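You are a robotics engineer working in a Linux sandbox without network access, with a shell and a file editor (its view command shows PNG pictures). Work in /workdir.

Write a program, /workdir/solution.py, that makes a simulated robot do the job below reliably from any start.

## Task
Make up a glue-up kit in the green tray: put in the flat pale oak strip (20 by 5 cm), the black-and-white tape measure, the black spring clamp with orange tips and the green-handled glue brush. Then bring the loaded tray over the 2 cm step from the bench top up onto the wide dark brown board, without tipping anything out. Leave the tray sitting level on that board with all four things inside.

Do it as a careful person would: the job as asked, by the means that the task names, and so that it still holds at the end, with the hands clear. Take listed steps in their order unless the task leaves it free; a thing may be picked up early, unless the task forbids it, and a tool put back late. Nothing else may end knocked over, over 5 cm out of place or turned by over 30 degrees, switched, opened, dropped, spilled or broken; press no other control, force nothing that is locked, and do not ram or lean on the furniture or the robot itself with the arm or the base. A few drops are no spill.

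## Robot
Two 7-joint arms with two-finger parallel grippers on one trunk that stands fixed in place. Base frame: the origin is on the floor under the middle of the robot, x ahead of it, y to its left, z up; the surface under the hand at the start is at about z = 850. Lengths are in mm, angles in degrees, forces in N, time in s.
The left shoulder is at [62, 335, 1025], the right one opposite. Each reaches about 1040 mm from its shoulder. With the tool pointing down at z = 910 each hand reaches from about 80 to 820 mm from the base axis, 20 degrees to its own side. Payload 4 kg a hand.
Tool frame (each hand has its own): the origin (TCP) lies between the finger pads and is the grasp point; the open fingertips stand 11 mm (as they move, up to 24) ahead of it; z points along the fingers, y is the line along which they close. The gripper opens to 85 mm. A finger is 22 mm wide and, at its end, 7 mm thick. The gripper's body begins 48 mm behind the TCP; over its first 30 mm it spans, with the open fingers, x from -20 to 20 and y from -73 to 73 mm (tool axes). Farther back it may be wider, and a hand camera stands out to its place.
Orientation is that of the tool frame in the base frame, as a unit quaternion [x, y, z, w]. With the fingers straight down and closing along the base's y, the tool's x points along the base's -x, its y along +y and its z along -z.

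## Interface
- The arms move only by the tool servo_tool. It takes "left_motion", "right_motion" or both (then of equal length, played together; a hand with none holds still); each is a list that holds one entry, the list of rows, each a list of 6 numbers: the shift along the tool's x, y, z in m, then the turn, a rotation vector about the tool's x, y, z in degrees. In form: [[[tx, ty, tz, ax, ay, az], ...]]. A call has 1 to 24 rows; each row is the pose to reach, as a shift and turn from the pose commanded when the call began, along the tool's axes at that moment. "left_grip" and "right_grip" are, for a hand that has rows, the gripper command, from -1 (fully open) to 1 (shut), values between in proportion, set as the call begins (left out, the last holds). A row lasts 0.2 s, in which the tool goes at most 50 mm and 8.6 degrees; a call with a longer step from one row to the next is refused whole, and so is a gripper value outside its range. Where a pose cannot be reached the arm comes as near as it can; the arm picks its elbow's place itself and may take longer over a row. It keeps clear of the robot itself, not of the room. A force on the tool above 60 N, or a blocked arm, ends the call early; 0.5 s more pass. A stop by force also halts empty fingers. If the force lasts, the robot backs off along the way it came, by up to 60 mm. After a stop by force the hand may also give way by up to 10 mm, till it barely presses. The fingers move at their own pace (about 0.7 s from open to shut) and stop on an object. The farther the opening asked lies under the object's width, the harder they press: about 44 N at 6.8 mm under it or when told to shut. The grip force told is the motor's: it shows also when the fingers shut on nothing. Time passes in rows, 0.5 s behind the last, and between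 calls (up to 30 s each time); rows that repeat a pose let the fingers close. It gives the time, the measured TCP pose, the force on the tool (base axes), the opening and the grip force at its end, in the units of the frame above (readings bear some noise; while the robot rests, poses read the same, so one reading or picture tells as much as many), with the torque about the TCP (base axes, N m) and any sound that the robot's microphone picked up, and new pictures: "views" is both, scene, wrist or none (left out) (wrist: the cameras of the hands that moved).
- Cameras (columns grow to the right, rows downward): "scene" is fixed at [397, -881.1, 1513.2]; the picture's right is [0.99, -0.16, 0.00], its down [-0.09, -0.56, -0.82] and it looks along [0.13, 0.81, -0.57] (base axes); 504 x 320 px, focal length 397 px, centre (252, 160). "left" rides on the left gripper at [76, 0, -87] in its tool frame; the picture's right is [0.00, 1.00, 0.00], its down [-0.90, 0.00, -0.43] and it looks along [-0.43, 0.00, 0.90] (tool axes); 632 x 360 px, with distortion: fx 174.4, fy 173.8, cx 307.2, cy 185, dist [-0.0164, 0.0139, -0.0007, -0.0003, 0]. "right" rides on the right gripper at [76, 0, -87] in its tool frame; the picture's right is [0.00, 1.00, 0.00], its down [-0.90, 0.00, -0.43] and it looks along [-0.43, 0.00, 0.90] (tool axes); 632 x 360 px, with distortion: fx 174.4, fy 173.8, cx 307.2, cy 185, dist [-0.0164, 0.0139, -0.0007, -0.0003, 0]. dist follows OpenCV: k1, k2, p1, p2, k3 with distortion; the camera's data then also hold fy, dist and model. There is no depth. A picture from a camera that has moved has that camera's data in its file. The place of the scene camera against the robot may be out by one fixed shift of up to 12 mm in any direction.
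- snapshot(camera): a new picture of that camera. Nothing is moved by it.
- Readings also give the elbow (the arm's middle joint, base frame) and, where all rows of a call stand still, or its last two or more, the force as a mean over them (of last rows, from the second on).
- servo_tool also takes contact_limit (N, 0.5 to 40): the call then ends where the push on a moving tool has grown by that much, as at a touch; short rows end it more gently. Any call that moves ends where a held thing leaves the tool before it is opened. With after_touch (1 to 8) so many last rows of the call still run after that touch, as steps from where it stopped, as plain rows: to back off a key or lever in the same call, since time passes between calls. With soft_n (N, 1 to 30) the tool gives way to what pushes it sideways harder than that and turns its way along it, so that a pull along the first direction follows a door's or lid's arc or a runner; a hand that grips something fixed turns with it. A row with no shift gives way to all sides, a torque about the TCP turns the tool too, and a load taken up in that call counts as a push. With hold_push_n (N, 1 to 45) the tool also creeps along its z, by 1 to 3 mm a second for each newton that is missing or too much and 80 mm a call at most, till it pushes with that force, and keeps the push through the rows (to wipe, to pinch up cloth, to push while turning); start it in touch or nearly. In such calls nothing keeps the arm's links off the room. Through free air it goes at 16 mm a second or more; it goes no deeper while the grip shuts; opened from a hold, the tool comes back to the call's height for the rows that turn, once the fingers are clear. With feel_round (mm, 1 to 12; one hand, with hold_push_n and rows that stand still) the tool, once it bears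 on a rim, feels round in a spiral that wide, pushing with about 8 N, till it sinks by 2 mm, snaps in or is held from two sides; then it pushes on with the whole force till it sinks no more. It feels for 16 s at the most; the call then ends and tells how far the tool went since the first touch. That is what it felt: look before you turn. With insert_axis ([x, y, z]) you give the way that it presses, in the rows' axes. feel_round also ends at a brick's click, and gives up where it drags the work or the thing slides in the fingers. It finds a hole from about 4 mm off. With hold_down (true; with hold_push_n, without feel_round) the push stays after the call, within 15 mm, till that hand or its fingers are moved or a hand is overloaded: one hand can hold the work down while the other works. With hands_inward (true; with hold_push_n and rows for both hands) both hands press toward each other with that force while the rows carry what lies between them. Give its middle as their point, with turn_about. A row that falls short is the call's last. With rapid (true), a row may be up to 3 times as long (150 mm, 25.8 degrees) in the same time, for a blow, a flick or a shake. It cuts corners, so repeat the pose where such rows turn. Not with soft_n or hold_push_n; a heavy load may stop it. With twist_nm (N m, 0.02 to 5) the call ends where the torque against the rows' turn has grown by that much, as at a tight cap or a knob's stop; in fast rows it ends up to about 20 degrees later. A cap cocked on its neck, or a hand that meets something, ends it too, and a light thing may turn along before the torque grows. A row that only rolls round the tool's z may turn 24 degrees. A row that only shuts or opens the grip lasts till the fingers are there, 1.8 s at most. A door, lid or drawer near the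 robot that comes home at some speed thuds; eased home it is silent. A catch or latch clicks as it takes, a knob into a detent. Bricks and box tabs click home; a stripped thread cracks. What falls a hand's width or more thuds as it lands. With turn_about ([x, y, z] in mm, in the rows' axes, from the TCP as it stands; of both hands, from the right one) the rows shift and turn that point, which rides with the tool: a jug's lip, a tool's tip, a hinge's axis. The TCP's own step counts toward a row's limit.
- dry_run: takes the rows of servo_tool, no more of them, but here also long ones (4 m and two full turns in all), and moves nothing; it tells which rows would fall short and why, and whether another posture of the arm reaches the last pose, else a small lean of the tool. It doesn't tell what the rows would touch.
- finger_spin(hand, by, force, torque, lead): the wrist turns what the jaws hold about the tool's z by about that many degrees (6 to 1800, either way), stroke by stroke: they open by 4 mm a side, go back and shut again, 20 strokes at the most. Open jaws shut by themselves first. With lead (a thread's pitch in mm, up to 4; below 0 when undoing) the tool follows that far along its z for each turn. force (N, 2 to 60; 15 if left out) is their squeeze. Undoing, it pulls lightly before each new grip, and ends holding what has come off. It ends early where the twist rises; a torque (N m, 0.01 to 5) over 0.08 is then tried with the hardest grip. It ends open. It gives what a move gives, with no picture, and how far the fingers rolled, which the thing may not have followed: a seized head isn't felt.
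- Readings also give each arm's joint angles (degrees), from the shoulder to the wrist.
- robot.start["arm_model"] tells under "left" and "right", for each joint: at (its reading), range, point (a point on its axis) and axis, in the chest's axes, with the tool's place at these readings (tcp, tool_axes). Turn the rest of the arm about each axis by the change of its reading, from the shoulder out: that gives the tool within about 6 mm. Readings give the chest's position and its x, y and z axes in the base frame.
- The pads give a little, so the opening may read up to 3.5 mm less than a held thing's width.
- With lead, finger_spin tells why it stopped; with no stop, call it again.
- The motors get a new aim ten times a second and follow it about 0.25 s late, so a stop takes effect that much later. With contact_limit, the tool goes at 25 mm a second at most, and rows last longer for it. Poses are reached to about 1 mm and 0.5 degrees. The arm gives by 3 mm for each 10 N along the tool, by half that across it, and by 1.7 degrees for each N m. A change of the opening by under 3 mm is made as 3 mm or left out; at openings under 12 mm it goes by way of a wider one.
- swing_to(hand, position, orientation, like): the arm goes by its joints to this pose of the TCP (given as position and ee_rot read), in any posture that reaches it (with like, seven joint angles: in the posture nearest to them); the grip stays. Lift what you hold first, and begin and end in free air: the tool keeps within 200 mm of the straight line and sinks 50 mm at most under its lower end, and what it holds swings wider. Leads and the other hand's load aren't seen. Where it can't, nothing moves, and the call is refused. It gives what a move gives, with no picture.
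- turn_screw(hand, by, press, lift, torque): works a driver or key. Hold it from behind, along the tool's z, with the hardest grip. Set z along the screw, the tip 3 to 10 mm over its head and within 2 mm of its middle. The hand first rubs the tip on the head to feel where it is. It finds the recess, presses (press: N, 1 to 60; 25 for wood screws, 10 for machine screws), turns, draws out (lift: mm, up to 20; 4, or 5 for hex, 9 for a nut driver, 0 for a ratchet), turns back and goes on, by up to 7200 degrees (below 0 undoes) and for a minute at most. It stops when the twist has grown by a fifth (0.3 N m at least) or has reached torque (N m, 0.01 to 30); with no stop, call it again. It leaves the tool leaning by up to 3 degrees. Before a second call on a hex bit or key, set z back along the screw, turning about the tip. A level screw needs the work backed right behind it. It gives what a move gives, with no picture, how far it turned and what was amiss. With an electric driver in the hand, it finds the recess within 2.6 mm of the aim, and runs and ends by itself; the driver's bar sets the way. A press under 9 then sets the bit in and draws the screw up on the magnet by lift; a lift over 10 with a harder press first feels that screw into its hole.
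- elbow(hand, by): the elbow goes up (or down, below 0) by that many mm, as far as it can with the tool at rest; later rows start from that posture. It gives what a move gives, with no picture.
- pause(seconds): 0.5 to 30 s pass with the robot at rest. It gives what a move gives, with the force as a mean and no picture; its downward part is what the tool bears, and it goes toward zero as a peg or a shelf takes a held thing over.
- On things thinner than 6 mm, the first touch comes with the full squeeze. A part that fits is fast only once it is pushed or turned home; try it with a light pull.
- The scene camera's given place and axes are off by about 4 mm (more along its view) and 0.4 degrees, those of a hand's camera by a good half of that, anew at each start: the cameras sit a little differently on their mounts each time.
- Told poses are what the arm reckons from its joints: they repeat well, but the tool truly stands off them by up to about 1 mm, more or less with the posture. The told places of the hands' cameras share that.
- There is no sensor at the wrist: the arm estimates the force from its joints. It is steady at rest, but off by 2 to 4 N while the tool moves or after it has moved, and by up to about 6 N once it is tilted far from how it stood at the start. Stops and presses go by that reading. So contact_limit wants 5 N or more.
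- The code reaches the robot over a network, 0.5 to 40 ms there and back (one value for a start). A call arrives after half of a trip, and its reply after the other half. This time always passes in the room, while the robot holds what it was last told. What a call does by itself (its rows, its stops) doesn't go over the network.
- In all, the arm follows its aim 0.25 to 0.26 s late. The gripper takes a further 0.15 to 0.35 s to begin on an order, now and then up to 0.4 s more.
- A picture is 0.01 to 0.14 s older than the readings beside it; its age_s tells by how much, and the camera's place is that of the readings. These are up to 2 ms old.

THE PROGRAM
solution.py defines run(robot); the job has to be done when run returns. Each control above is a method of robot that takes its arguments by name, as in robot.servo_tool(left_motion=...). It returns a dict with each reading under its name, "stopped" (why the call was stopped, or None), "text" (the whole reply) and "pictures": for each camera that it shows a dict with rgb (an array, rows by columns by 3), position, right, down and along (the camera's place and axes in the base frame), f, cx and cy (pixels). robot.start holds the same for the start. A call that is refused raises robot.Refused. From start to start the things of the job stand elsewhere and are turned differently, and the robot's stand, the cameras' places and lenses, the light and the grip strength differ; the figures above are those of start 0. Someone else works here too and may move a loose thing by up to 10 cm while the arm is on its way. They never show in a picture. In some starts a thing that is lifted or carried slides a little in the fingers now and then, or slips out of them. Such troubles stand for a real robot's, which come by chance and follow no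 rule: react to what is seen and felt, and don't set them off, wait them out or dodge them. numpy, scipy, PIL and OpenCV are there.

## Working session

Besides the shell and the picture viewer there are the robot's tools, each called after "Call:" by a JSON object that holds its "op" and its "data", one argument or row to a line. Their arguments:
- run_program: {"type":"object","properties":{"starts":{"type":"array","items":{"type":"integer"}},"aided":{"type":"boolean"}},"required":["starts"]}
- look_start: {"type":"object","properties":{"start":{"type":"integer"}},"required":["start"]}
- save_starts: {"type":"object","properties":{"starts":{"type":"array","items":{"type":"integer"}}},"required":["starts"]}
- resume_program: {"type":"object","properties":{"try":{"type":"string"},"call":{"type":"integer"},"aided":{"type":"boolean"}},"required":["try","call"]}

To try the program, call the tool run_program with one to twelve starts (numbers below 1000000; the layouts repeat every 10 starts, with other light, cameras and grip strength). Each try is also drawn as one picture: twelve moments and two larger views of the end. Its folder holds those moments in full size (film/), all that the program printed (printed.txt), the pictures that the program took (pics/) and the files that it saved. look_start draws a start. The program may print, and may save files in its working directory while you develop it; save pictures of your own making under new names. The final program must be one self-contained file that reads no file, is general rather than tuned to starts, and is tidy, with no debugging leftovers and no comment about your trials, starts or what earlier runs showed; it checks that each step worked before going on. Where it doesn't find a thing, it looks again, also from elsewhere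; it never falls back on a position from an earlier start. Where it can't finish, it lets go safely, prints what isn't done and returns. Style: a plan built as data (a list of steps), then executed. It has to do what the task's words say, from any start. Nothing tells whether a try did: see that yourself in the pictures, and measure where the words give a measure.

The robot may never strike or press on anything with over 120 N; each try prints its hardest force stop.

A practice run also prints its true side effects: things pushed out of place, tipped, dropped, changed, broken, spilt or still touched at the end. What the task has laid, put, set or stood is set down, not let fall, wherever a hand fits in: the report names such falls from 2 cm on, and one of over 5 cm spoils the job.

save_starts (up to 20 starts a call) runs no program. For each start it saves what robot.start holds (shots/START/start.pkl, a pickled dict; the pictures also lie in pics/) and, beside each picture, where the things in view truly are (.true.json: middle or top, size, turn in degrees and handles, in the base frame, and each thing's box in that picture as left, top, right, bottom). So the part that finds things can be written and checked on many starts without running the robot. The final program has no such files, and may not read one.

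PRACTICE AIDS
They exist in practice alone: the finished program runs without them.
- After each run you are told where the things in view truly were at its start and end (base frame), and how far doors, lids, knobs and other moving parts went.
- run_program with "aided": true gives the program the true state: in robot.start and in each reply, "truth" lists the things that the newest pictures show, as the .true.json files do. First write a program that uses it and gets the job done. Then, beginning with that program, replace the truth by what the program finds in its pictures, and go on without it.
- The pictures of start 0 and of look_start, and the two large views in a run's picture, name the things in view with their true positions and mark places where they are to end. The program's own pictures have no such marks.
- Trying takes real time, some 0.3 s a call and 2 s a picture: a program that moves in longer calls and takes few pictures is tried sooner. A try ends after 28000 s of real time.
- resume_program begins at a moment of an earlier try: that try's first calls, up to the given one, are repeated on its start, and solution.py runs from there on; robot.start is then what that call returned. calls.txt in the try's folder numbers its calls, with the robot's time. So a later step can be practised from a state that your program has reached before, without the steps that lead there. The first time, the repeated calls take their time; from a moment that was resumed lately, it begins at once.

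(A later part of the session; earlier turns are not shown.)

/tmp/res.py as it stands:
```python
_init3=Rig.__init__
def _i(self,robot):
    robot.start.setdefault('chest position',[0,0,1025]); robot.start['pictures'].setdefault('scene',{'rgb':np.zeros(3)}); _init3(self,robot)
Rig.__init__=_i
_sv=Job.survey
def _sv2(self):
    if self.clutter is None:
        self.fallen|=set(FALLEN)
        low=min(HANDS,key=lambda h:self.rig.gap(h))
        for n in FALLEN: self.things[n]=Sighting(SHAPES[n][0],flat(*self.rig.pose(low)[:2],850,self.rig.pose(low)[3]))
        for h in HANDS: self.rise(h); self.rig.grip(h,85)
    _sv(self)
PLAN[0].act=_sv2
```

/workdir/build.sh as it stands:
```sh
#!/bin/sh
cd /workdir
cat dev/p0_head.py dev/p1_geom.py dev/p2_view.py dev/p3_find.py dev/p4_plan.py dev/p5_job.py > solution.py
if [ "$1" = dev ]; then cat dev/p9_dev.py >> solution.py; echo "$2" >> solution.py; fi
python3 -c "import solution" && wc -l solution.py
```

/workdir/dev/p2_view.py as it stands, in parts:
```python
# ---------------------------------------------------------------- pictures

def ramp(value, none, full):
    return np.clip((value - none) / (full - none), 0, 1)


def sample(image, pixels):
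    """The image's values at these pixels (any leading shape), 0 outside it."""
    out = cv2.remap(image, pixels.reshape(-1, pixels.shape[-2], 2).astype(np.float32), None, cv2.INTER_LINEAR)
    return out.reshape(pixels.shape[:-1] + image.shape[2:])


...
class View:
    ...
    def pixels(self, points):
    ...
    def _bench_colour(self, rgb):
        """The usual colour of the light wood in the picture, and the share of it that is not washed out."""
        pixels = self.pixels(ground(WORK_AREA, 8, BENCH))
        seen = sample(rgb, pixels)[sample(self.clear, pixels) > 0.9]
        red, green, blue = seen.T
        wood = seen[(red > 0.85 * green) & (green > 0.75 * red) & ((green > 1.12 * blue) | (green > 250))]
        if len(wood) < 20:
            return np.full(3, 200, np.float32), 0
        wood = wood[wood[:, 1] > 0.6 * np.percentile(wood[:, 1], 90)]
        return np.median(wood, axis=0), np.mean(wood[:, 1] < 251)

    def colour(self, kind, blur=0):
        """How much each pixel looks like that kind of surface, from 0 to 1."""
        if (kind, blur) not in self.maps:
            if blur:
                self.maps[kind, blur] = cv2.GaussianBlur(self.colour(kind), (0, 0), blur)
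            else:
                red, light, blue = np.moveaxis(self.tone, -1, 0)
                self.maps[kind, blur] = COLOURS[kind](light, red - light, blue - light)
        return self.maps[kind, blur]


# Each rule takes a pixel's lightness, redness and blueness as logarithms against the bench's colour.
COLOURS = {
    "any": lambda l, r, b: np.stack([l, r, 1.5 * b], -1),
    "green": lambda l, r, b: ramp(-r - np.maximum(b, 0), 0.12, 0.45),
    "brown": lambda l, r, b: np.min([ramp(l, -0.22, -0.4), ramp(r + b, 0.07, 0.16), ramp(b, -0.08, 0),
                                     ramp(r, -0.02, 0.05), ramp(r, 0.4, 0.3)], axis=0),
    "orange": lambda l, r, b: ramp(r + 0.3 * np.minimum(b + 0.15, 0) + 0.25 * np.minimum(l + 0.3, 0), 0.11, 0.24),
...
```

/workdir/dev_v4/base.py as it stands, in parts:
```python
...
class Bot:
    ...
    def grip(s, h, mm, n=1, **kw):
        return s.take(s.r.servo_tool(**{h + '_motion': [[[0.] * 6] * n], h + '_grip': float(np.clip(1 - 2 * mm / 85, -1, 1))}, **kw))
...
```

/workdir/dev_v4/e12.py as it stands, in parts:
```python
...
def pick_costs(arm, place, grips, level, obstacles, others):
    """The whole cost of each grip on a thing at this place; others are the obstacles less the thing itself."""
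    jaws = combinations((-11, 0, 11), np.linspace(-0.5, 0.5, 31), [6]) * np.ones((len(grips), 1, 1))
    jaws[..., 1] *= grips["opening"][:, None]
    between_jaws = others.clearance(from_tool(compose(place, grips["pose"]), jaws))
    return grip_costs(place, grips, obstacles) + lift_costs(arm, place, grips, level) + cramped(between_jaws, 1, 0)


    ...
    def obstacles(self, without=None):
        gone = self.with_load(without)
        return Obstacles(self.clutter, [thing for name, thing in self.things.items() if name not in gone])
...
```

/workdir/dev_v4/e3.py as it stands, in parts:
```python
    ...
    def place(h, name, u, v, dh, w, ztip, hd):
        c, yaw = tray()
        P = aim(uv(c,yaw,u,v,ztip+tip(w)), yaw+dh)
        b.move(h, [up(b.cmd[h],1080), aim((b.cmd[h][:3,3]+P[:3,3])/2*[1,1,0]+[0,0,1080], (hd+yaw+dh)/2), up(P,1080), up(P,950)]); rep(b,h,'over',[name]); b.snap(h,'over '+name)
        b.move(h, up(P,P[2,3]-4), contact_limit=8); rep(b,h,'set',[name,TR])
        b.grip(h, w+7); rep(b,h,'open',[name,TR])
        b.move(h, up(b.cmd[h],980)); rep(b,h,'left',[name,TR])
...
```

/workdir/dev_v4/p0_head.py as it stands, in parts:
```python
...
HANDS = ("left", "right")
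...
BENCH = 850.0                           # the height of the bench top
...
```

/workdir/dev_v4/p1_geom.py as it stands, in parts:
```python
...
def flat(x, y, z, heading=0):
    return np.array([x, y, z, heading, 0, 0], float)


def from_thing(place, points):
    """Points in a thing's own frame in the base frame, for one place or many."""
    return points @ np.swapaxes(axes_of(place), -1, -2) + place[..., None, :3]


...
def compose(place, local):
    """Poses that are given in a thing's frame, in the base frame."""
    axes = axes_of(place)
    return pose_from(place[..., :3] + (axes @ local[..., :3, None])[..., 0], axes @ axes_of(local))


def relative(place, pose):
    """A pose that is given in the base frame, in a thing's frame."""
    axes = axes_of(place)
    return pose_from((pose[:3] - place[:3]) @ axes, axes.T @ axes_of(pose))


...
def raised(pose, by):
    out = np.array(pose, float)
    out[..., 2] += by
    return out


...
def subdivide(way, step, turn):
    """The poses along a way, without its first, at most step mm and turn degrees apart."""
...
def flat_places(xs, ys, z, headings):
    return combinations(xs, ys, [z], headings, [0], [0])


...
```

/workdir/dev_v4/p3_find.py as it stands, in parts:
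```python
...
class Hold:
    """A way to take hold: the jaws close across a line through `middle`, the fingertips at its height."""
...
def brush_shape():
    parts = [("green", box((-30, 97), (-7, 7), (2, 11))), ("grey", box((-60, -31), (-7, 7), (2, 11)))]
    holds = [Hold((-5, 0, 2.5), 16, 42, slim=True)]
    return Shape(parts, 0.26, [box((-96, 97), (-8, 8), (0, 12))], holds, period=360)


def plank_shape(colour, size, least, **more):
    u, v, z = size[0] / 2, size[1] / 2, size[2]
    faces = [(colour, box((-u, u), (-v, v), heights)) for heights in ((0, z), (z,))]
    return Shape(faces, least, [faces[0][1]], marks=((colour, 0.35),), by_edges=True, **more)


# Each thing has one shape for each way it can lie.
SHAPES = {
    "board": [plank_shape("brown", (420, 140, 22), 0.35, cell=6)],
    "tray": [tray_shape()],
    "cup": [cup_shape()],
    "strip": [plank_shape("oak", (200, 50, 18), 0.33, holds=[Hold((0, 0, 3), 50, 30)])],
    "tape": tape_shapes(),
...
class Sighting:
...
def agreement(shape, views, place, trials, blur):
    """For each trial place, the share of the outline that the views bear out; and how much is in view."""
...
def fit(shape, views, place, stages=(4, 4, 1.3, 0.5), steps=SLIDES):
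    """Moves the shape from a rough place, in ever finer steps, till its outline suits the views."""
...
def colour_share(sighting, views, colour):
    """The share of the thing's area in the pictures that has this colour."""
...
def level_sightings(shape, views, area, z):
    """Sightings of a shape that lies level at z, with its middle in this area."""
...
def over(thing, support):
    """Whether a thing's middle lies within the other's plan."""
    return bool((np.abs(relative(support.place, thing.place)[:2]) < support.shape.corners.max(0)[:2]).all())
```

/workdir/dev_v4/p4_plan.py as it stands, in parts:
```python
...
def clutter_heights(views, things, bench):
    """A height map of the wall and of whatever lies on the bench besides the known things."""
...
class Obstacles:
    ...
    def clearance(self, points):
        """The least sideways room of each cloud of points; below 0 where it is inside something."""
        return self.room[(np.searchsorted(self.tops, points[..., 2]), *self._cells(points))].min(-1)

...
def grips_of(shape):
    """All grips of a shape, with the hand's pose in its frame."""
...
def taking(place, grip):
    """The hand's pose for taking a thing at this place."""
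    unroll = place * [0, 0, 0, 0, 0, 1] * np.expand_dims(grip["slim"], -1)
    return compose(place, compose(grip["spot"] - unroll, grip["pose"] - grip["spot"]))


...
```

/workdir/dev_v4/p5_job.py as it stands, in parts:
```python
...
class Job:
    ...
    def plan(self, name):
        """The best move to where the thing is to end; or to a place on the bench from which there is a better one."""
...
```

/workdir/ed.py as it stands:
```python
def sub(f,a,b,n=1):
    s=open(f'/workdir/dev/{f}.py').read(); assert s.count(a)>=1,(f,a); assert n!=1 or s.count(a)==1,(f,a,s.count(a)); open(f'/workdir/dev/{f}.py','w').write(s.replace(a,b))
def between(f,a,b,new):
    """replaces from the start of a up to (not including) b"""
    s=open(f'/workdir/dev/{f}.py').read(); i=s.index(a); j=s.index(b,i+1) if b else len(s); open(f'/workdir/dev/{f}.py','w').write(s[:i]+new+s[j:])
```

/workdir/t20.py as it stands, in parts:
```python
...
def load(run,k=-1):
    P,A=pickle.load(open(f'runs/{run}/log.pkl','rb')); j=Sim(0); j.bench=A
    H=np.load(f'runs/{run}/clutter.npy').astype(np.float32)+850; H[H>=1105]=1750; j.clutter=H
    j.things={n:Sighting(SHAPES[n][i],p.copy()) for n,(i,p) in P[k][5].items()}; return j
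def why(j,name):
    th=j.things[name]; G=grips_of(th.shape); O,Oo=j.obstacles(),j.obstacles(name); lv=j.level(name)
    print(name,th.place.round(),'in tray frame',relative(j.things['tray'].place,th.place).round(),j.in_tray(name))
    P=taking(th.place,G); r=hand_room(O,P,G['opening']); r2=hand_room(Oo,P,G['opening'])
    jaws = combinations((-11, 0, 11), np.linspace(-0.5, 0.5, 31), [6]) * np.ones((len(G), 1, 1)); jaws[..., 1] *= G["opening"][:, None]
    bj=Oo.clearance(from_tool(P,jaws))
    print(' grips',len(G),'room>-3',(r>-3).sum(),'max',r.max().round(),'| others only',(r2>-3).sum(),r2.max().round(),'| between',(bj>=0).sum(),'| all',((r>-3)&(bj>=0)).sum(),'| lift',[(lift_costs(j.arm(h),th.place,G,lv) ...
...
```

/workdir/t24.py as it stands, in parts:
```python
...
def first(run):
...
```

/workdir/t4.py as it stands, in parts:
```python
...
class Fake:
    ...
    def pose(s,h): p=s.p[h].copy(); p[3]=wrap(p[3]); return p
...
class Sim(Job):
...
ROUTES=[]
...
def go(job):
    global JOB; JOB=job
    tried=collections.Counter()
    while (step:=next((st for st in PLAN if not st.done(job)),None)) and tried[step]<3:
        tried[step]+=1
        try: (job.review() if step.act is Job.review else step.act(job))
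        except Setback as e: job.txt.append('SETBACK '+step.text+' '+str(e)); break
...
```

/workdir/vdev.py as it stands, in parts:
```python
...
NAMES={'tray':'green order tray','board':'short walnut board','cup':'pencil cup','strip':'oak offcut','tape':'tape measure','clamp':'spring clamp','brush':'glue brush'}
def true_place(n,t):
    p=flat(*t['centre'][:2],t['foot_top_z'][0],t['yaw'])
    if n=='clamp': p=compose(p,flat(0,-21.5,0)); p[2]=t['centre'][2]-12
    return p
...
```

View /workdir/v/m.png

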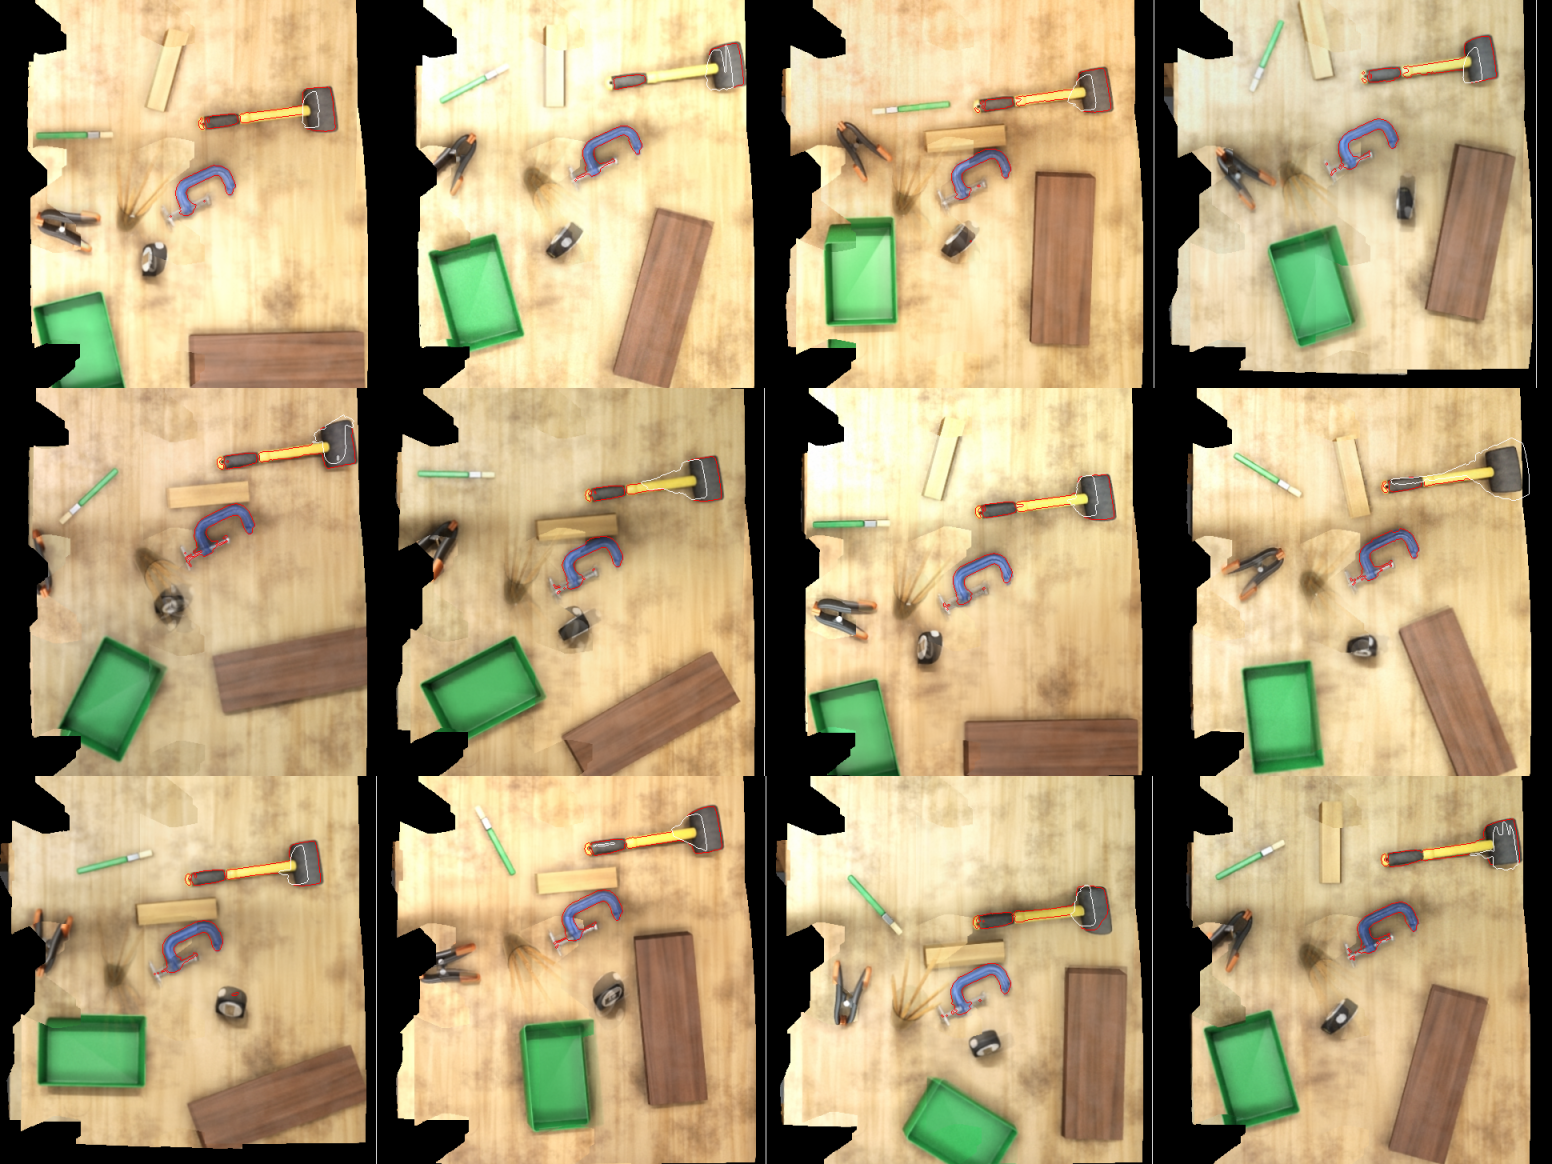

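```bash
cd /workdir; python3 - <<'E'
from ed import *
sub('p3_find','''    holds = [Hold((-5, 0, 2.5), 16, 42, slim=True)]
''','''    holds = [Hold((-5, 0, 2.5), 16, 42, slim=True), Hold((68, 0, 2.5), 16, 17, cost=60, slim=True)]
''')
sub('p3_find','''# Each thing has one shape for each way it can lie.''','''def strip_shape():
    ends = [Hold((side * x, 0, 3), 50, 11, cost=x) for side in (1, -1) for x in (50, 80)]
    return plank_shape("oak", (200, 50, 18), 0.33, holds=[Hold((0, 0, 3), 50, 30), *ends])


# Each thing has one shape for each way it can lie.''')
sub('p3_find','''[plank_shape("oak", (200, 50, 18), 0.33, holds=[Hold((0, 0, 3), 50, 30)])]''','[strip_shape()]')
E
cat > t27.py <<'E'
from t20 import *
import t24,glob
for run in sys.argv[1:]:
    run=os.path.basename(run)
    try: vs,things,A=t24.first(run)
    except Exception as e: print(run,'skip',repr(e)); continue
    j=Sim(0); j.bench=A; j.things={n:Sighting(SHAPES[n][0 if n!='tape' else t24.SHAPES[n].index(s.shape)],s.place) for n,s in things.items()}
    j.clutter=t24.clutter_heights(vs,things,A); H=j.clutter; n,lab,st,cen=cv2.connectedComponentsWithStats(np.uint8((H>851)&(H<1200)))
    out=[]
    for name in ('strip','tape','clamp','brush'):
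        G=grips_of(j.things[name].shape); out.append(min(j.pick_costs(name,h,G).min() for h in HANDS))
    print(run,'area',int(st[1:,4].sum()*4/100),'blobs',n-1,'picks',np.round(out),flush=True)
E
timeout 560 python3 t27.py runs/04[01]_* runs/03[0-3]_* | awk '{print}' | column -c 200; python3 - <<'E'
from t20 import *
j=load('041_start269'); why(j,'strip'); j.fallen.add('strip'); t0=time.time()
m=j.plan('strip'); print(m.hand,m.cost,m.grip['pose'].round(),m.goal.round(),m.final,taking(j.things['strip'].place,m.grip).round(),time.time()-t0)
E
```

```text
strip [335. 110. 850.  57.   0.   0.] in tray frame [ 93. 320.   0.  30.   0.   0.] False
 grips 672 room>-3 179 max 10.0 | others only 179 16.0 | between 380 | all 126 | lift [np.int64(552), np.int64(162)] picks [np.int64(103), np.int64(22)]
left 110.41548618180936 [ 94.   0.  26.   0. -15.   0.] [378. 103. 850.  60.   0.   0.] False [387. 189. 876.  57. -15.   0.] 3.4082295894622803bash: column: command not found
```

```bash
cd /workdir; timeout 560 python3 t27.py runs/04[01]_* runs/03[0-3]_* | paste - - ; grep -n "left the tool" runs/041_start269/dev.txt | cut -c1-200; sed -n 20,34p runs/041_start269/calls.txt | cut -c1-150
```

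```text
040_start247 area 241 blobs 9 picks [0. 0. 1. 0.]	040_start250 area 236 blobs 5 picks [10. 14.  0.  0.]
040_start251 area 243 blobs 3 picks [11.  3.  0.  0.]	040_start252 area 223 blobs 7 picks [11.  0.  0.  0.]
040_start253 area 239 blobs 6 picks [ 0. 24.  0.  0.]	040_start254 area 239 blobs 4 picks [0. 0. 0. 0.]
040_start255 area 255 blobs 6 picks [0. 0. 0. 0.]	040_start256 area 267 blobs 5 picks [14.  5.  0.  0.]
040_start257 area 239 blobs 6 picks [0. 0. 1. 0.]	040_start258 area 241 blobs 6 picks [14.  0.  0.  0.]
040_start259 area 226 blobs 5 picks [14.  0.  0.  0.]	040_start267 area 231 blobs 11 picks [0. 0. 1. 0.]
041_start254 area 237 blobs 4 picks [0. 0. 0. 0.]	041_start260 area 218 blobs 7 picks [ 9. 32.  0.  0.]
041_start261 area 261 blobs 5 picks [10.  4.  0.  0.]	041_start262 area 225 blobs 3 picks [15.  0.  0.  0.]
041_start263 area 222 blobs 7 picks [ 0. 24.  0.  0.]	041_start264 area 216 blobs 6 picks [0. 0. 0. 0.]
041_start265 area 185 blobs 4 picks [0. 0. 0. 0.]	041_start266 area 251 blobs 5 picks [10. 16.  0.  0.]
041_start268 area 207 blobs 7 picks [6. 3. 0. 0.]	041_start269 area 252 blobs 7 picks [9. 0. 0. 0.]
041_start274 area 235 blobs 4 picks [0. 0. 0. 0.]	041_start277 area 312 blobs 6 picks [0. 0. 1. 0.]
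030_start212 skip TypeError("unsupported operand type(s) for +: 'NoneType' and 'int'")	031_start212 area 222 blobs 3 picks [inf 11. 11. inf]
032_start215 area 258 blobs 5 picks [inf 11.  9.  9.]	033_start231 area 251 blobs 4 picks [10.  3.  0.  0.]
033_start242 area 230 blobs 7 picks [13.  0.  0.  0.]	033_start244 area 226 blobs 9 picks [0. 0. 0. 0.]
033_start246 area 284 blobs 5 picks [13.  9.  0.  0.]	033_start247 area 242 blobs 6 picks [0. 0. 1. 0.]
033_start248 area 257 blobs 4 picks [14.  0.  0.  0.]	
36:  #23 t62.4 servo l 306,83,964,-132,-0.2,0.2 m46 gap 37.2 F -0.4,0.2,-0.9 J 47,1.8,-0.2,58,-93  STOP  the held thing left the tool; the commanded pose is now the measured one  inhand 37,-2.9,-90,9.
37:SETBACK in carry stopped in row 19 (left hand): the held thing left the tool; the commanded pose is now the measured one
20 51.0 s snapshot
21 53.4 s servo_tool
22 55.7 s servo_tool
23 62.4 s servo_tool
24 63.5 s servo_tool
25 65.0 s servo_tool
26 65.9 s servo_tool
27 67.3 s servo_tool
28 71.6 s swing_to
29 71.6 s snapshot
30 74.3 s swing_to
31 74.3 s snapshot
32 77.2 s swing_to
33 81.6 s swing_to
34 81.6 s snapshot
```

```bash
cd /workdir; ./build.sh dev "$(cat /tmp/res.py)
FALLEN=['strip']"
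```

```text
1681 solution.py
```

Call:
{"op": "resume_program", "data": {
  "try": "041_start269",
  "call": 23,
  "aided": true
}}

```text
start 269: the program ran to its end; ended at 391 s after 169 calls; force stops 0; side effects: none; picture: runs/042_start269/film.png
truly, at the start (base frame, mm): oak offcut middle [630.0, 190.0, 859.0], turned 5.0 degrees; green order tray middle [398.0, -217.0, 875.0], turned 27.0 degrees; glue brush middle [330.0, 322.0, 856.0], turned 179.0 degrees; spring clamp middle [265.0, 159.0, 862.0], turned 52.0 degrees; tape measure middle [624.0, -62.0, 883.0], turned 30.0 degrees; short walnut board middle [812.0, -288.0, 861.0], turned -150.0 degrees; pencil middle [460.0, 52.0, 928.0], turned 120.0 degrees; pencil middle [488.0, 52.0, 928.0], turned 60.0 degrees; pencil middle [446.0, 29.0, 928.0], turned 180.0 degrees; pencil middle [502.0, 29.0, 928.0], turned 0.0 degrees; pencil middle [460.0, 6.0, 928.0], turned -120.0 degrees; pencil middle [488.0, 6.0, 928.0], turned -60.0 degrees; pencil cup middle [474.0, 29.0, 893.0], turned 0.0 degrees; g clamp middle [650.0, 90.0, 863.0], turned 25.0 degrees
truly, at the end (base frame, mm): oak offcut middle [842.0, -332.0, 885.0], turned 29.0 degrees; green order tray middle [819.0, -285.0, 897.0], turned -151.0 degrees; glue brush middle [837.0, -327.0, 900.0], turned 30.0 degrees; spring clamp middle [815.0, -236.0, 888.0], turned 30.0 degrees; tape measure middle [741.0, -303.0, 909.0], turned -61.0 degrees; short walnut board middle [812.0, -288.0, 861.0], turned -150.0 degrees
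Done: the tray stands on the board with all four things in it.
```

```bash
cd /workdir; grep -vE "snap" runs/042_start269/dev.txt | cut -c1-190 | sed -n '18,62p'
```

```text
APPROACH strip
  #15 t109.8 swing l 400,210,1100,57,-35,-0.1 m15 gap 85.1 F 1.2,0.8,-0.1 J -5.7,-2.6,-27,98,128     
  #16 t111.3 servo l 400,210,1100,57,-35,-0.1 m15 gap 62.3 F 1.2,0.8,-0.2 J -5.7,-2.5,-27,98,128     
  #17 t113.5 servo l 400,210,950,57,-35,0.1 m26 gap 62.3 F 1.0,-0.2,0.0 J -5.3,-2.0,-28,76,139     
    locate strip ok 0 at 334,109,850,-123 q0.61 s1.4 moved 1 err 1.3,-0.8,0.0,-0.0
GRASP strip left grip -68,0.0,27,180,-35 open 62 goal 363,63,850,240 RELAY
  #20 t114.7 servo l 394,200,934,57,-35,0.0 m26 gap 62.3 F 0.8,-0.4,-0.5 J -4.3,-2.6,-28,72,139     
  #21 t118.0 servo l 373,167,878,57,-35,0.1 m22 gap 62.3 F 2.2,0.9,5.0 J -1.5,-5.1,-31,60,141 limit    
    locate strip ok 0 at 335,110,850,-123 q0.66 s1.1 moved 1 err 2.6,-0.6,0.0,0.3
  #24 t119.9 servo l 372,166,876,57,-35,0.2 m22 gap 50.2 F -1.0,-0.9,0.0 J -1.9,-5.2,-32,60,142     
  #25 t122.1 servo l 371,166,968,57,-35,-0.0 m31 gap 50.2 F 0.5,-0.8,-1.3 J -0.9,-4.1,-29,74,134    inhand 1.1,0.1,-1.0,0.2 tilt 0 
CARRY strip left grip -68,0.0,27,180,-35 open 62 goal 363,63,850,240 RELAY
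  #26 t123.5 servo l 398,122,966,60,-35,-0.1 m37 gap 50.2 F -0.3,0.3,-0.8 J 3.1,-5.4,-32,71,127    inhand 1.0,-0.1,-0.1,-0.2 tilt 0 
SET_DOWN strip left grip -68,0.0,27,180,-35 open 62 goal 363,63,850,240 RELAY
  #27 t124.2 servo l 398,123,969,60,-35,-0.1 m37 gap 50.2 F 0.2,-0.8,-1.6 J 3.2,-5.4,-32,71,127    inhand 0.5,0.1,-0.4,0.2 tilt 0 
  #28 t127.3 servo l 397,122,905,60,-35,0.1 m31 gap 50.2 F 0.5,-1.6,0.1 J 3.5,-5.1,-34,62,133 limit   inhand 0.6,-0.0,-0.3,-0.3 tilt 0 
  #29 t129.6 servo l 397,123,876,60,-36,0.1 m27 gap 50.2 F 0.6,-0.2,1.6 J 2.6,-6.1,-35,59,136 limit STOP  the force on the tool chang  inhand 0.4,-0.1,-0.4,0.3 tilt 0 
  #30 t131.3 servo l 397,123,876,60,-35,0.1 m28 gap 58.5 F 0.8,-0.4,0.9 J 2.9,-5.9,-34,58,136    inhand 0.6,-0.0,0.1,0.4 tilt 0 
  #31 t133.4 servo l 397,123,967,60,-35,0.0 m37 gap 58.5 F 0.9,0.4,-0.7 J 2.6,-6.1,-31,71,127     
  #32 t134.3 servo l 410,145,1004,60,-35,-0.0 m34 gap 58.5 F -0.2,-0.5,-0.2 J 0.1,-5.4,-30,79,126     
LOOK_AGAIN left strip
    locate strip ok 0 at 364,63,850,240 q0.57 s1.6 moved 0 err 0.9,-1.3,0.0,0.0
APPROACH strip
  #35 t139.3 servo l 410,146,1101,60,-35,-0.2 m20 gap 58.5 F 0.2,-0.9,-1.0 J -0.6,-6.1,-30,93,118     
  #36 t152.1 swing l 338,19,1100,-120,-25,-0.1 m16 gap 58.5 F -0.2,1.3,-0.3 J 64,2.2,20,98,-122     
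  #37 t153.6 servo l 338,19,1100,-120,-25,-0.2 m16 gap 72.6 F -0.2,1.3,-0.3 J 64,2.2,20,98,-122     
  #38 t155.8 servo l 338,19,958,-120,-25,0.3 m21 gap 72.6 F 0.1,0.1,0.0 J 64,0.7,21,76,-131     
    locate strip ok 0 at 362,64,850,240 q0.54 s2.0 moved 1 err 0.6,0.0,0.0,0.0
GRASP strip left grip 13,0.0,27,0.0,-25 open 72 goal 393,-207,854,27 
  #41 t156.9 servo l 341,26,940,-120,-25,0.3 m25 gap 72.6 F -1.2,0.8,-0.2 J 63,1.0,22,72,-132     
  #42 t160.2 servo l 356,53,877,-120,-25,-0.3 m31 gap 72.6 F -0.1,0.6,0.8 J 61,2.4,24,61,-133 limit    
    locate strip ok 0 at 362,63,850,240 q0.55 s1.2 moved 1 err -0.5,-0.0,0.0,0.0
  #45 t162.3 servo l 356,53,877,-120,-25,-0.3 m32 gap 50.2 F -0.1,0.6,0.5 J 61,2.4,23,61,-133     
  #46 t164.5 servo l 355,52,967,-120,-25,-0.3 m38 gap 50.2 F -0.5,0.4,-2.4 J 61,2.1,22,74,-127    inhand 0.9,-0.4,0.3,-0.0 tilt 0 
CARRY strip left grip 13,0.0,27,0.0,-25 open 72 goal 393,-207,854,27 
  #47 t171.8 servo l 265,80,967,131,-25,-0.5 m15 gap 50.2 F -0.1,0.9,-0.8 J 64,10,8.6,27,-12    inhand 0.6,0.4,-3.7,-0.3 tilt 0 
  #48 t176.2 servo l 404,-200,968,27,-25,0.2 m20 gap 50.2 F -0.2,0.1,-1.7 J 54,30,-47,100,115    inhand 1.8,-0.5,-28,-0.2 tilt 8 
    locate tray ok 0 at 400,-217,850,28 q0.75 s1.0 moved 2 err 1.7,-1.1,0.0,0.7
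SET_DOWN strip left grip 13,0.0,27,0.0,-25 open 72 goal 394,-207,854,28 
  #51 t177.2 servo l 405,-201,968,27,-25,0.1 m19 gap 50.2 F -0.6,0.1,-1.4 J 54,30,-47,100,115    inhand 1.7,0.1,-28,-0.3 tilt 8 
  #52 t180.3 servo l 405,-200,905,28,-25,-0.5 m30 gap 50.2 F 0.1,0.1,0.3 J 56,31,-48,92,121 limit   inhand 1.0,-0.0,-24,0.2 tilt 6 
  #53 t181.7 servo l 407,-201,893,28,-25,0.2 m30 gap 50.2 F 0.5,-0.5,1.5 J 56,31,-48,91,121 limit STOP  the force on the tool chang  inhand 0.5,-0.2,-12,0.3 tilt 0 
  #54 t183.0 servo l 406,-200,892,28,-25,-0.1 m31 gap 50.2 F 0.4,-0.2,1.5 J 56,30,-48,91,121 limit STOP  the force on the tool chang  inhand 0.1,0.1,-12,0.1 tilt 0 
  #55 t184.5 servo l 406,-200,892,28,-25,-0.1 m31 gap 58.5 F 0.6,-0.6,1.1 J 56,30,-48,91,121    inhand 0.1,0.1,-12,0.1 tilt 0 
  #56 t186.6 servo l 407,-200,980,28,-25,-0.1 m18 gap 58.5 F -0.1,-0.7,-1.4 J 54,29,-46,101,113     
```

```bash
cd /workdir; cat > t28.py <<'E'
from t4 import *
import t4,copy
rng=np.random.default_rng(1); ST=collections.defaultdict(collections.Counter); BLOCKED=[]
class S2(Sim):
    def carry(s,m):
        a=s.rig.pose(m.hand); t4.ROUTES.clear(); super().carry(m)
        if m.name=='tray' or not t4.ROUTES: return
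        W=subdivide(t4.ROUTES[0][0],10,3); th=s.things[m.name]; O=s.obstacles(m.name)
        for p in W[np.linspace(0,len(W)-1,24).astype(int)]:
            q=compose(p,relative(m.grip['pose'],flat(0,0,0))); shape=SHAPES[m.name][rng.integers(len(SHAPES[m.name]))]
            q=flat(*(q[:2]+rng.normal(size=2)*15),BENCH,q[3]+rng.normal()*8)
            if over(Sighting(shape,q),s.things['tray']): ST[m.name]['in tray']+=1; continue
            room=O.clearance(from_thing(raised(q,1),shape.sole)); kind='free'
            if room<0:
                sh=flat_places(range(-40,41,4),range(-40,41,4),0,range(-20,21,10)); r=O.clearance(from_thing(raised(q+sh,1),shape.sole)); c=np.where(r>=0,np.linalg.norm(sh,axis=1),np.inf)
                if c.min()==np.inf: ST[m.name]['on top']+=1; continue
                q=q+sh[c.argmin()]; kind='slid'
            s.things[m.name]=Sighting(shape,q); G=grips_of(shape)
            ok=min(s.pick_costs(m.name,h,G).min() for h in HANDS)<np.inf
            ST[m.name][kind+(' ok' if ok else ' BLOCKED')]+=1
            if not ok: BLOCKED.append((s.i,m.name,{n:(SHAPES[n].index(t.shape),t.place.copy()) for n,t in s.things.items()}))
            s.things[m.name]=th
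for i in range(10):
    j=S2(i); j.i=i; go(j)
for k,v in ST.items(): print(k,dict(v))
pickle.dump(BLOCKED,open('v/blocked.pkl','wb'))
E
time timeout 570 python3 t28.py
```

```text
strip {'free ok': 56, 'slid ok': 111, 'on top': 27, 'in tray': 44, 'slid BLOCKED': 2}
tape {'free ok': 119, 'slid ok': 35, 'in tray': 86}
clamp {'free ok': 124, 'slid ok': 31, 'on top': 5, 'in tray': 80}
brush {'free ok': 161, 'on top': 5, 'in tray': 45, 'slid BLOCKED': 1, 'slid ok': 28}
real	7m56.123s
user	7m26.431s
sys	0m26.219s
```

```bash
cd /workdir; for f in runs/*/dev.txt; do n=$(grep INJECT $f | cut -d' ' -f2 | tr '\n' ','); [ -n "$n" ] && echo -n "$(dirname $f | cut -d/ -f2 | sed s/_start/_/):$n$(tail -1 $(dirname $f)/printed.txt | cut -c1-4)  "; done; echo; cat runs/041_start265/printed.txt; grep -vE "snap|^  #" runs/041_start265/dev.txt | cut -c1-120 | head -64
```

```text
017_64:strip,tape,clamp,brush,tray,Done  017_65:strip,tape,clamp,brush,Not   017_66:strip,tape,clamp,brush,tray,Done  029_230:strip,tape,Done  029_231:strip,tape,clamp,Not   029_233:tape,Done  029_235:strip,tape,clamp,brush,tray,Not   029_238:strip,tape,clamp,tray,Done  029_239:tape,brush,Done  033_231:clamp,Not   033_242:clamp,Done  033_244:clamp,Not   033_246:clamp,Done  033_247:clamp,Not   033_248:clamp,Not   
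Setback while trying to find the things on the bench: not found: strip
Setback while trying to put the glue brush in the tray: the brush is not between the fingers as planned
Setback while trying to put the glue brush in the tray: stopped in row 6 (left hand): the held thing left the tool; the commanded pose is now the measured one
Done: the tray stands on the board with all four things in it.
    locate tray ok 0 at 382,-197,850,106 q0.68 s1.6 err -0.5,-0.7,0.0,-0.3
    locate board ok 0 at 843,-207,850,75 q0.61 s2.8 err -1.3,-0.3,0.0,-0.0
    locate tray ok 0 at 382,-197,850,106 q0.71 s2.6 moved 0 err -0.5,-0.7,0.0,-0.3
    locate cup ok 0 at 524,90,850,-0.5 q0.34 s3.2
    locate strip MISSED
    locate tape MISSED
    locate clamp ok 0 at 332,141,850,57 q0.22 s2.6 err 1.5,-1.6,1.0,2.1
    locate brush ok 0 at 376,331,850,208 q0.36 s3.1 err -2.2,-0.9,0.0,-0.3
    locate strip MISSED
    locate tape MISSED
    locate tray ok 0 at 382,-197,850,105 q0.73 s2.6 moved 0 err -0.6,-1.2,0.0,-0.5
    locate board ok 0 at 844,-208,850,75 q0.63 s4.7 moved 2 err -0.3,1.3,0.0,-0.0
    locate tray ok 0 at 382,-197,850,105 q0.74 s3.6 moved 0 err -0.6,-1.2,0.0,-0.5
    locate cup ok 0 at 525,89,850,0.3 q0.37 s5.2 moved 1
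    locate strip MISSED
    locate tape ok 0 at 589,-70,850,47 q0.30 s6.1 err -0.5,1.1,0.0,-6.0
    locate clamp ok 0 at 332,140,850,57 q0.24 s3.6 moved 0 err 1.1,-1.9,1.0,2.1
    locate brush ok 0 at 375,331,850,208 q0.46 s4.2 moved 0 err -1.7,-1.1,0.0,-0.0
    locate strip MISSED
    locate tray ok 0 at 382,-197,850,106 q0.67 s3.8 moved 0 err -0.6,-1.2,0.0,-0.3
    locate board ok 0 at 844,-208,850,75 q0.64 s6.1 moved 0 err -0.3,1.3,0.0,-0.0
    locate tray ok 0 at 382,-197,850,106 q0.68 s4.8 moved 0 err -0.6,-1.2,0.0,-0.3
    locate cup ok 0 at 525,89,850,0.3 q0.40 s7.2 moved 0
    locate strip MISSED
    locate tape ok 0 at 588,-70,850,48 q0.32 s8.1 moved 1 err -0.0,0.5,0.0,-5.2
    locate clamp ok 0 at 331,140,850,57 q0.25 s5.6 moved 1 err 0.7,-1.2,1.0,2.1
    locate brush ok 0 at 375,331,850,208 q0.49 s5.4 moved 0 err -1.7,-1.1,0.0,0.2
    locate strip MISSED
RECOVER
    locate tray ok 0 at 382,-197,850,106 q0.74 s0.9 moved 0 err -0.2,-1.3,0.0,-0.3
    locate board ok 0 at 842,-207,850,75 q0.60 s2.8 moved 2 err -1.1,-0.8,0.0,-0.2
    locate tray ok 0 at 382,-197,850,106 q0.76 s1.9 moved 0 err -0.2,-1.3,0.0,-0.3
    locate strip ok 0 at 576,374,850,90 q0.46 s2.5 err 1.7,-1.0,0.0,0.1
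    locate tape ok 0 at 590,-69,850,51 q0.36 s3.0 moved 2 err -1.8,0.8,0.0,-2.5
    locate clamp ok 0 at 330,140,850,58 q0.30 s1.9 moved 1 err -0.1,-0.2,1.0,2.9
    locate brush ok 0 at 376,331,850,207 q0.46 s2.0 moved 0 err -2.2,-0.9,0.0,-0.8
    locate tray ok 0 at 382,-197,850,105 q0.76 s1.9 moved 0 err -0.2,-1.3,0.0,-0.5
    locate board ok 0 at 844,-208,850,75 q0.63 s4.7 moved 2 err -0.3,1.3,0.0,-0.2
    locate tray ok 0 at 382,-197,850,105 q0.77 s2.9 moved 0 err -0.2,-1.3,0.0,-0.5
    locate strip ok 0 at 576,372,850,90 q0.38 s5.2 moved 2 err -0.1,-1.0,0.0,0.1
    locate tape ok 0 at 589,-70,850,48 q0.32 s5.1 moved 1 err -0.5,1.1,0.0,-5.2
    locate clamp ok 0 at 330,139,850,60 q0.23 s2.9 moved 1 err -1.2,-0.9,1.0,4.6
    locate brush ok 0 at 375,331,850,208 q0.49 s3.1 moved 1 err -1.5,-1.3,0.0,-0.0
APPROACH strip
    locate strip ok 0 at 575,371,850,90 q0.45 s2.0 moved 2 err -1.4,-0.2,0.0,-0.2
GRASP strip left grip 0.0,0.0,24,0.0,0.0 open 72 goal 371,-200,854,105 
    locate strip ok 0 at 575,371,850,90 q0.56 s1.0 moved 1 err -0.9,0.3,0.0,-0.2
CARRY strip left grip 0.0,0.0,24,0.0,0.0 open 72 goal 371,-200,854,105 
    locate tray ok 0 at 382,-199,850,105 q0.77 s1.4 moved 2 err -1.8,-0.3,0.0,-0.7
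SET_DOWN strip left grip 0.0,0.0,24,0.0,0.0 open 72 goal 370,-202,854,105 
LOOK_AGAIN left strip
    locate tray ok 0 at 382,-199,850,105 q0.77 s1.7 moved 0 err -1.8,-0.3,0.0,-0.7
    locate strip ok 0 at 371,-201,854,105 q0.70 s2.0 moved 1 err -0.5,-0.6,-0.5,-0.7
LOOK_AGAIN left strip
    locate tray ok 0 at 378,-200,850,105 q0.76 s1.8 moved 4 err -1.9,-0.7,0.0,-0.7
    locate strip ok 0 at 328,-215,854,105 q0.77 s1.8 moved 41 err -1.7,-0.3,-0.5,-0.8
APPROACH tape
    locate tape ok 0 at 586,-71,850,53 q0.37 s2.0 moved 4 err 2.1,-1.4,0.0,0.3
GRASP tape right grip 0.0,0.0,47,180,0.0 open 54 goal 421,-267,854,15 
    locate tape MISSED 0 at 586,-71,850,53 q0.37 s2.0 moved 0 err 2.1,-1.4,0.0,0.3
    locate tape ok 0 at 586,-71,850,53 q0.35 s2.0 moved 0 err 2.5,-1.1,0.0,0.3
CARRY tape right grip 0.0,0.0,47,180,0.0 open 54 goal 421,-267,854,15 
    locate tray ok 0 at 375,-198,850,106 q0.74 s1.5 moved 4 err 0.4,2.4,0.0,-0.5
SET_DOWN tape right grip 0.0,0.0,47,180,0.0 open 54 goal 418,-265,854,16 
```

```bash
cd /workdir; cat > t29.py <<'E'
from t24 import *
vs,things,A=first('041_start265'); s=things['strip']; print(s.place)
for v in vs:
    f=fit(s.shape,[v],s.place,(1.3,.5)); sh,seen=agreement(s.shape,[v],f.place,f.place[None],1.0)
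    c=from_thing(s.place,np.array([[0,0,18.]]))
    print(v.on_hand,v.usable,'agree',sh.round(2),'seen',round(seen,1),'oak',round(colour_share(f,[v],'oak'),2),'rgb',sample(v.lens['rgb'],v.pixels(c[None]))[0,0],'wood',v._bench_colour(v.lens['rgb'].astype(np.float32)))
f=fit(s.shape,vs,s.place,(1.3,.5)); print(f.quality,agreement(s.shape,vs,f.place,f.place[None],1.0),colour_share(f,vs,'oak'))
print([ (x.place.round()[:4],round(x.quality,2)) for x in level_sightings(s.shape,vs,A,BENCH)])
cv2.imwrite('v/m.png',np.hstack([v.lens['rgb'][...,::-1] for v in vs[:2]]))
E
python3 t29.py
```

```text
[575. 372. 850.  90.   0.   0.]
True True agree [0.46] seen 1.0 oak 0.25 rgb [255 255 189] wood (array([254.49902, 249.96875, 195.59375], dtype=float32), np.float64(0.5213790772350854))
True True agree [0.45] seen 0.6 oak 0.02 rgb [255 255 231] wood (array([254.51562, 248.46875, 188.32031], dtype=float32), np.float64(0.56441813366568))
True True agree [0.51] seen 0.5 oak 0.45 rgb [0 0 0] wood (array([253.89258, 237.47461, 182.51758], dtype=float32), np.float64(0.8371367271308757))
True True agree [0.7] seen 0.4 oak 0.25 rgb [0 0 0] wood (array([253.7168 , 230.01562, 173.60938], dtype=float32), np.float64(0.9273991117976443))
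False True agree [0.39] seen 1.0 oak 0.6 rgb [252 215 144] wood (array([239.03125, 212.71875, 158.14062], dtype=float32), np.float64(0.9895335608646189))
0.34261431812096416 (array([0.45571858]), np.float64(3.5446927324794792)) 0.26312867
[(array([878., 364., 850.,  12.]), np.float64(0.28)), (array([875., 354., 850.,  -2.]), np.float64(0.19)), (array([901., 372., 850.,  15.]), np.float64(0.29))]
```

```bash
cd /workdir; cat > t30.py <<'E'
from t24 import *
import t24
def test(run):
    P,A=pickle.load(open(f'{run}/log.pkl','rb'))
    if P[0][0]!=2 and P[0][0]!=3 or not any(p[4] for p in P[:6]): return
    vs,things,A=first(os.path.basename(run)); T=[p[4] for p in P[:5] if NAMES['strip'] in p[4]][0][NAMES['strip']]; t=true_place('strip',T)
    if t[2]>852: return
    out=[]
    for mode in (0,1):
        for v in vs:
            v.maps={}
            if mode: v.maps['oak',0]=np.where(v.lens['rgb'][...,1]>251,np.float32(.35),v.colour('oak'))
        F=level_sightings(SHAPES['strip'][0],vs,A,BENCH)
        good=max([f.quality for f in F if np.hypot(*(f.place-t)[:2])<8],default=0); bad=max([f.quality for f in F if np.hypot(*(f.place-t)[:2])>=8],default=0)
        out+=[good,bad]
    print(os.path.basename(run)[-3:],*[f'{x:.2f}' for x in out],'!' if min(out[0],out[2])<.4 or max(out[1],out[3])>.3 else '',flush=True)
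for run in sys.argv[1:]:
    try: test(run)
    except Exception as e: pass
E
time timeout 570 python3 t30.py runs/04[01]_* runs/03[0-3]_* runs/02[0-9]_* runs/01[5-9]_* | paste - - - -
```

```text
247 0.49 0.34 0.49 0.34 !	250 0.53 0.32 0.53 0.32 !	251 0.49 0.00 0.49 0.00 	252 0.54 0.36 0.54 0.36 !
253 0.48 0.00 0.48 0.00 	254 0.49 0.00 0.49 0.00 	255 0.51 0.36 0.51 0.36 !	256 0.50 0.00 0.50 0.00 
257 0.50 0.33 0.50 0.34 !	258 0.54 0.36 0.54 0.36 !	259 0.51 0.00 0.51 0.00 	267 0.47 0.32 0.47 0.32 !
254 0.49 0.35 0.49 0.35 !	260 0.53 0.00 0.53 0.00 	261 0.52 0.00 0.52 0.00 	262 0.55 0.35 0.55 0.35 !
263 0.45 0.21 0.45 0.21 	264 0.48 0.33 0.48 0.19 !	265 0.00 0.29 0.45 0.33 !	266 0.53 0.00 0.53 0.00 
268 0.51 0.34 0.51 0.34 !	269 0.53 0.00 0.53 0.00 	274 0.46 0.20 0.46 0.32 !	277 0.44 0.30 0.44 0.30 !
231 0.54 0.00 0.54 0.00 	242 0.51 0.32 0.51 0.32 !	244 0.52 0.38 0.52 0.38 !	246 0.50 0.00 0.50 0.00 
247 0.49 0.34 0.49 0.34 !	248 0.45 0.00 0.45 0.00 	100 0.48 0.22 0.48 0.22 	188 0.55 0.00 0.55 0.00 
t65 0.48 0.34 0.48 0.34 !	t67 0.48 0.36 0.48 0.36 !	t69 0.48 0.00 0.48 0.00 	202 0.54 0.34 0.54 0.34 !
205 0.44 0.30 0.44 0.30 !	209 0.51 0.00 0.51 0.00 	210 0.54 0.00 0.54 0.00 	211 0.53 0.00 0.53 0.00 
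212 0.53 0.34 0.53 0.34 !	213 0.51 0.00 0.51 0.00 	214 0.48 0.38 0.48 0.38 !	215 0.50 0.35 0.50 0.35 !
216 0.52 0.00 0.52 0.00 	217 0.50 0.34 0.50 0.34 !	219 0.50 0.00 0.50 0.00 	222 0.50 0.00 0.50 0.00 
225 0.54 0.37 0.54 0.37 !	230 0.53 0.50 0.53 0.50 !	231 0.54 0.00 0.54 0.00 	233 0.48 0.00 0.48 0.00 
235 0.52 0.35 0.52 0.35 !	238 0.52 0.00 0.52 0.00 	239 0.51 0.00 0.51 0.00 	t60 0.55 0.00 0.55 0.00 
t61 0.51 0.00 0.51 0.00 	t62 0.54 0.35 0.54 0.35 !	t63 0.49 0.00 0.49 0.00 	t68 0.54 0.00 0.54 0.00 
t64 0.49 0.35 0.49 0.35 !	t65 0.48 0.41 0.48 0.41 !	t66 0.53 0.00 0.53 0.00 	t67 0.00 0.20 0.00 0.20 !
real	2m41.433s
user	2m39.904s
sys	0m6.474s
```

```bash
cd /workdir; python3 - <<'E'
from ed import *
sub('p2_view','''                self.maps[kind, blur] = COLOURS[kind](light, red - light, blue - light)
''','''                self.maps[kind, blur] = COLOURS[kind](light, red - light, blue - light)
                if kind == "oak":       # where the picture is washed out, one pale wood looks like another
                    self.maps[kind, blur][self.lens["rgb"][..., 1] > WASHED_OUT] = 0.35
''')
sub('p2_view','np.mean(wood[:, 1] < 251)','np.mean(wood[:, 1] < WASHED_OUT)')
sub('p2_view','''# ---------------------------------------------------------------- pictures

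''','''# ---------------------------------------------------------------- pictures

WASHED_OUT = 251    # from this value of green on, a pixel has lost its colour


''')
E
ls -d runs/*t67 runs/*230; for r in runs/01*t67; do echo $r; head -3 $r/printed.txt; grep locate $r/dev.txt | head -12 | cut -c1-100; done; python3 - <<'E'
from t24 import *
for run in ('029_start230','033_start244','040_start255'):
    vs,things,A=first(run); print(things['strip'].place.round(),[(f.place.round()[:4].tolist(),round(float(f.quality),2)) for f in level_sightings(SHAPES['strip'][0],vs,A,BENCH)])
E
```

```text
runs/017_start67
runs/023_start67
runs/029_start230
runs/017_start67
Setback while trying to find the things on the bench: not found: strip, clamp
Setback while trying to find the things on the bench: not found: strip, clamp
Setback while trying to find the things on the bench: not found: strip, clamp
    locate tray ok 0 at 450,-272,850,97 q0.65 s2.0 err 1.5,-0.5,0.0,0.1
    locate board ok 0 at 889,-230,850,112 q0.65 s2.5 err 3.0,-1.9,0.0,0.3
    locate tray ok 0 at 450,-272,850,97 q0.68 s3.0 moved 0 err 1.5,-0.5,0.0,0.1
    locate cup MISSED
    locate strip MISSED
    locate tape MISSED
    locate clamp MISSED
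    locate brush MISSED
    locate cup MISSED
    locate strip MISSED
    locate tape MISSED
    locate clamp MISSED
[599. 201. 850.   6.   0.   0.] [([600.0, 201.0, 850.0, 6.0], 0.53), ([609.0, 200.0, 850.0, 5.0], 0.5), ([599.0, 201.0, 850.0, 6.0], 0.53)]
[575. 362. 850.  75.   0.   0.] [([575.0, 362.0, 850.0, 75.0], 0.52), ([581.0, 384.0, 850.0, 75.0], 0.38), ([575.0, 362.0, 850.0, 75.0], 0.52)]
[577. 371. 850.  89.   0.   0.] [([577.0, 372.0, 850.0, 89.0], 0.51), ([576.0, 392.0, 850.0, 90.0], 0.36), ([576.0, 368.0, 850.0, 90.0], 0.48)]
```

```bash
cd /workdir; ./build.sh dev "INJECT.update(strip=(1,.12,.95),brush=(1,.3,1))"
```

```text
1673 solution.py
```

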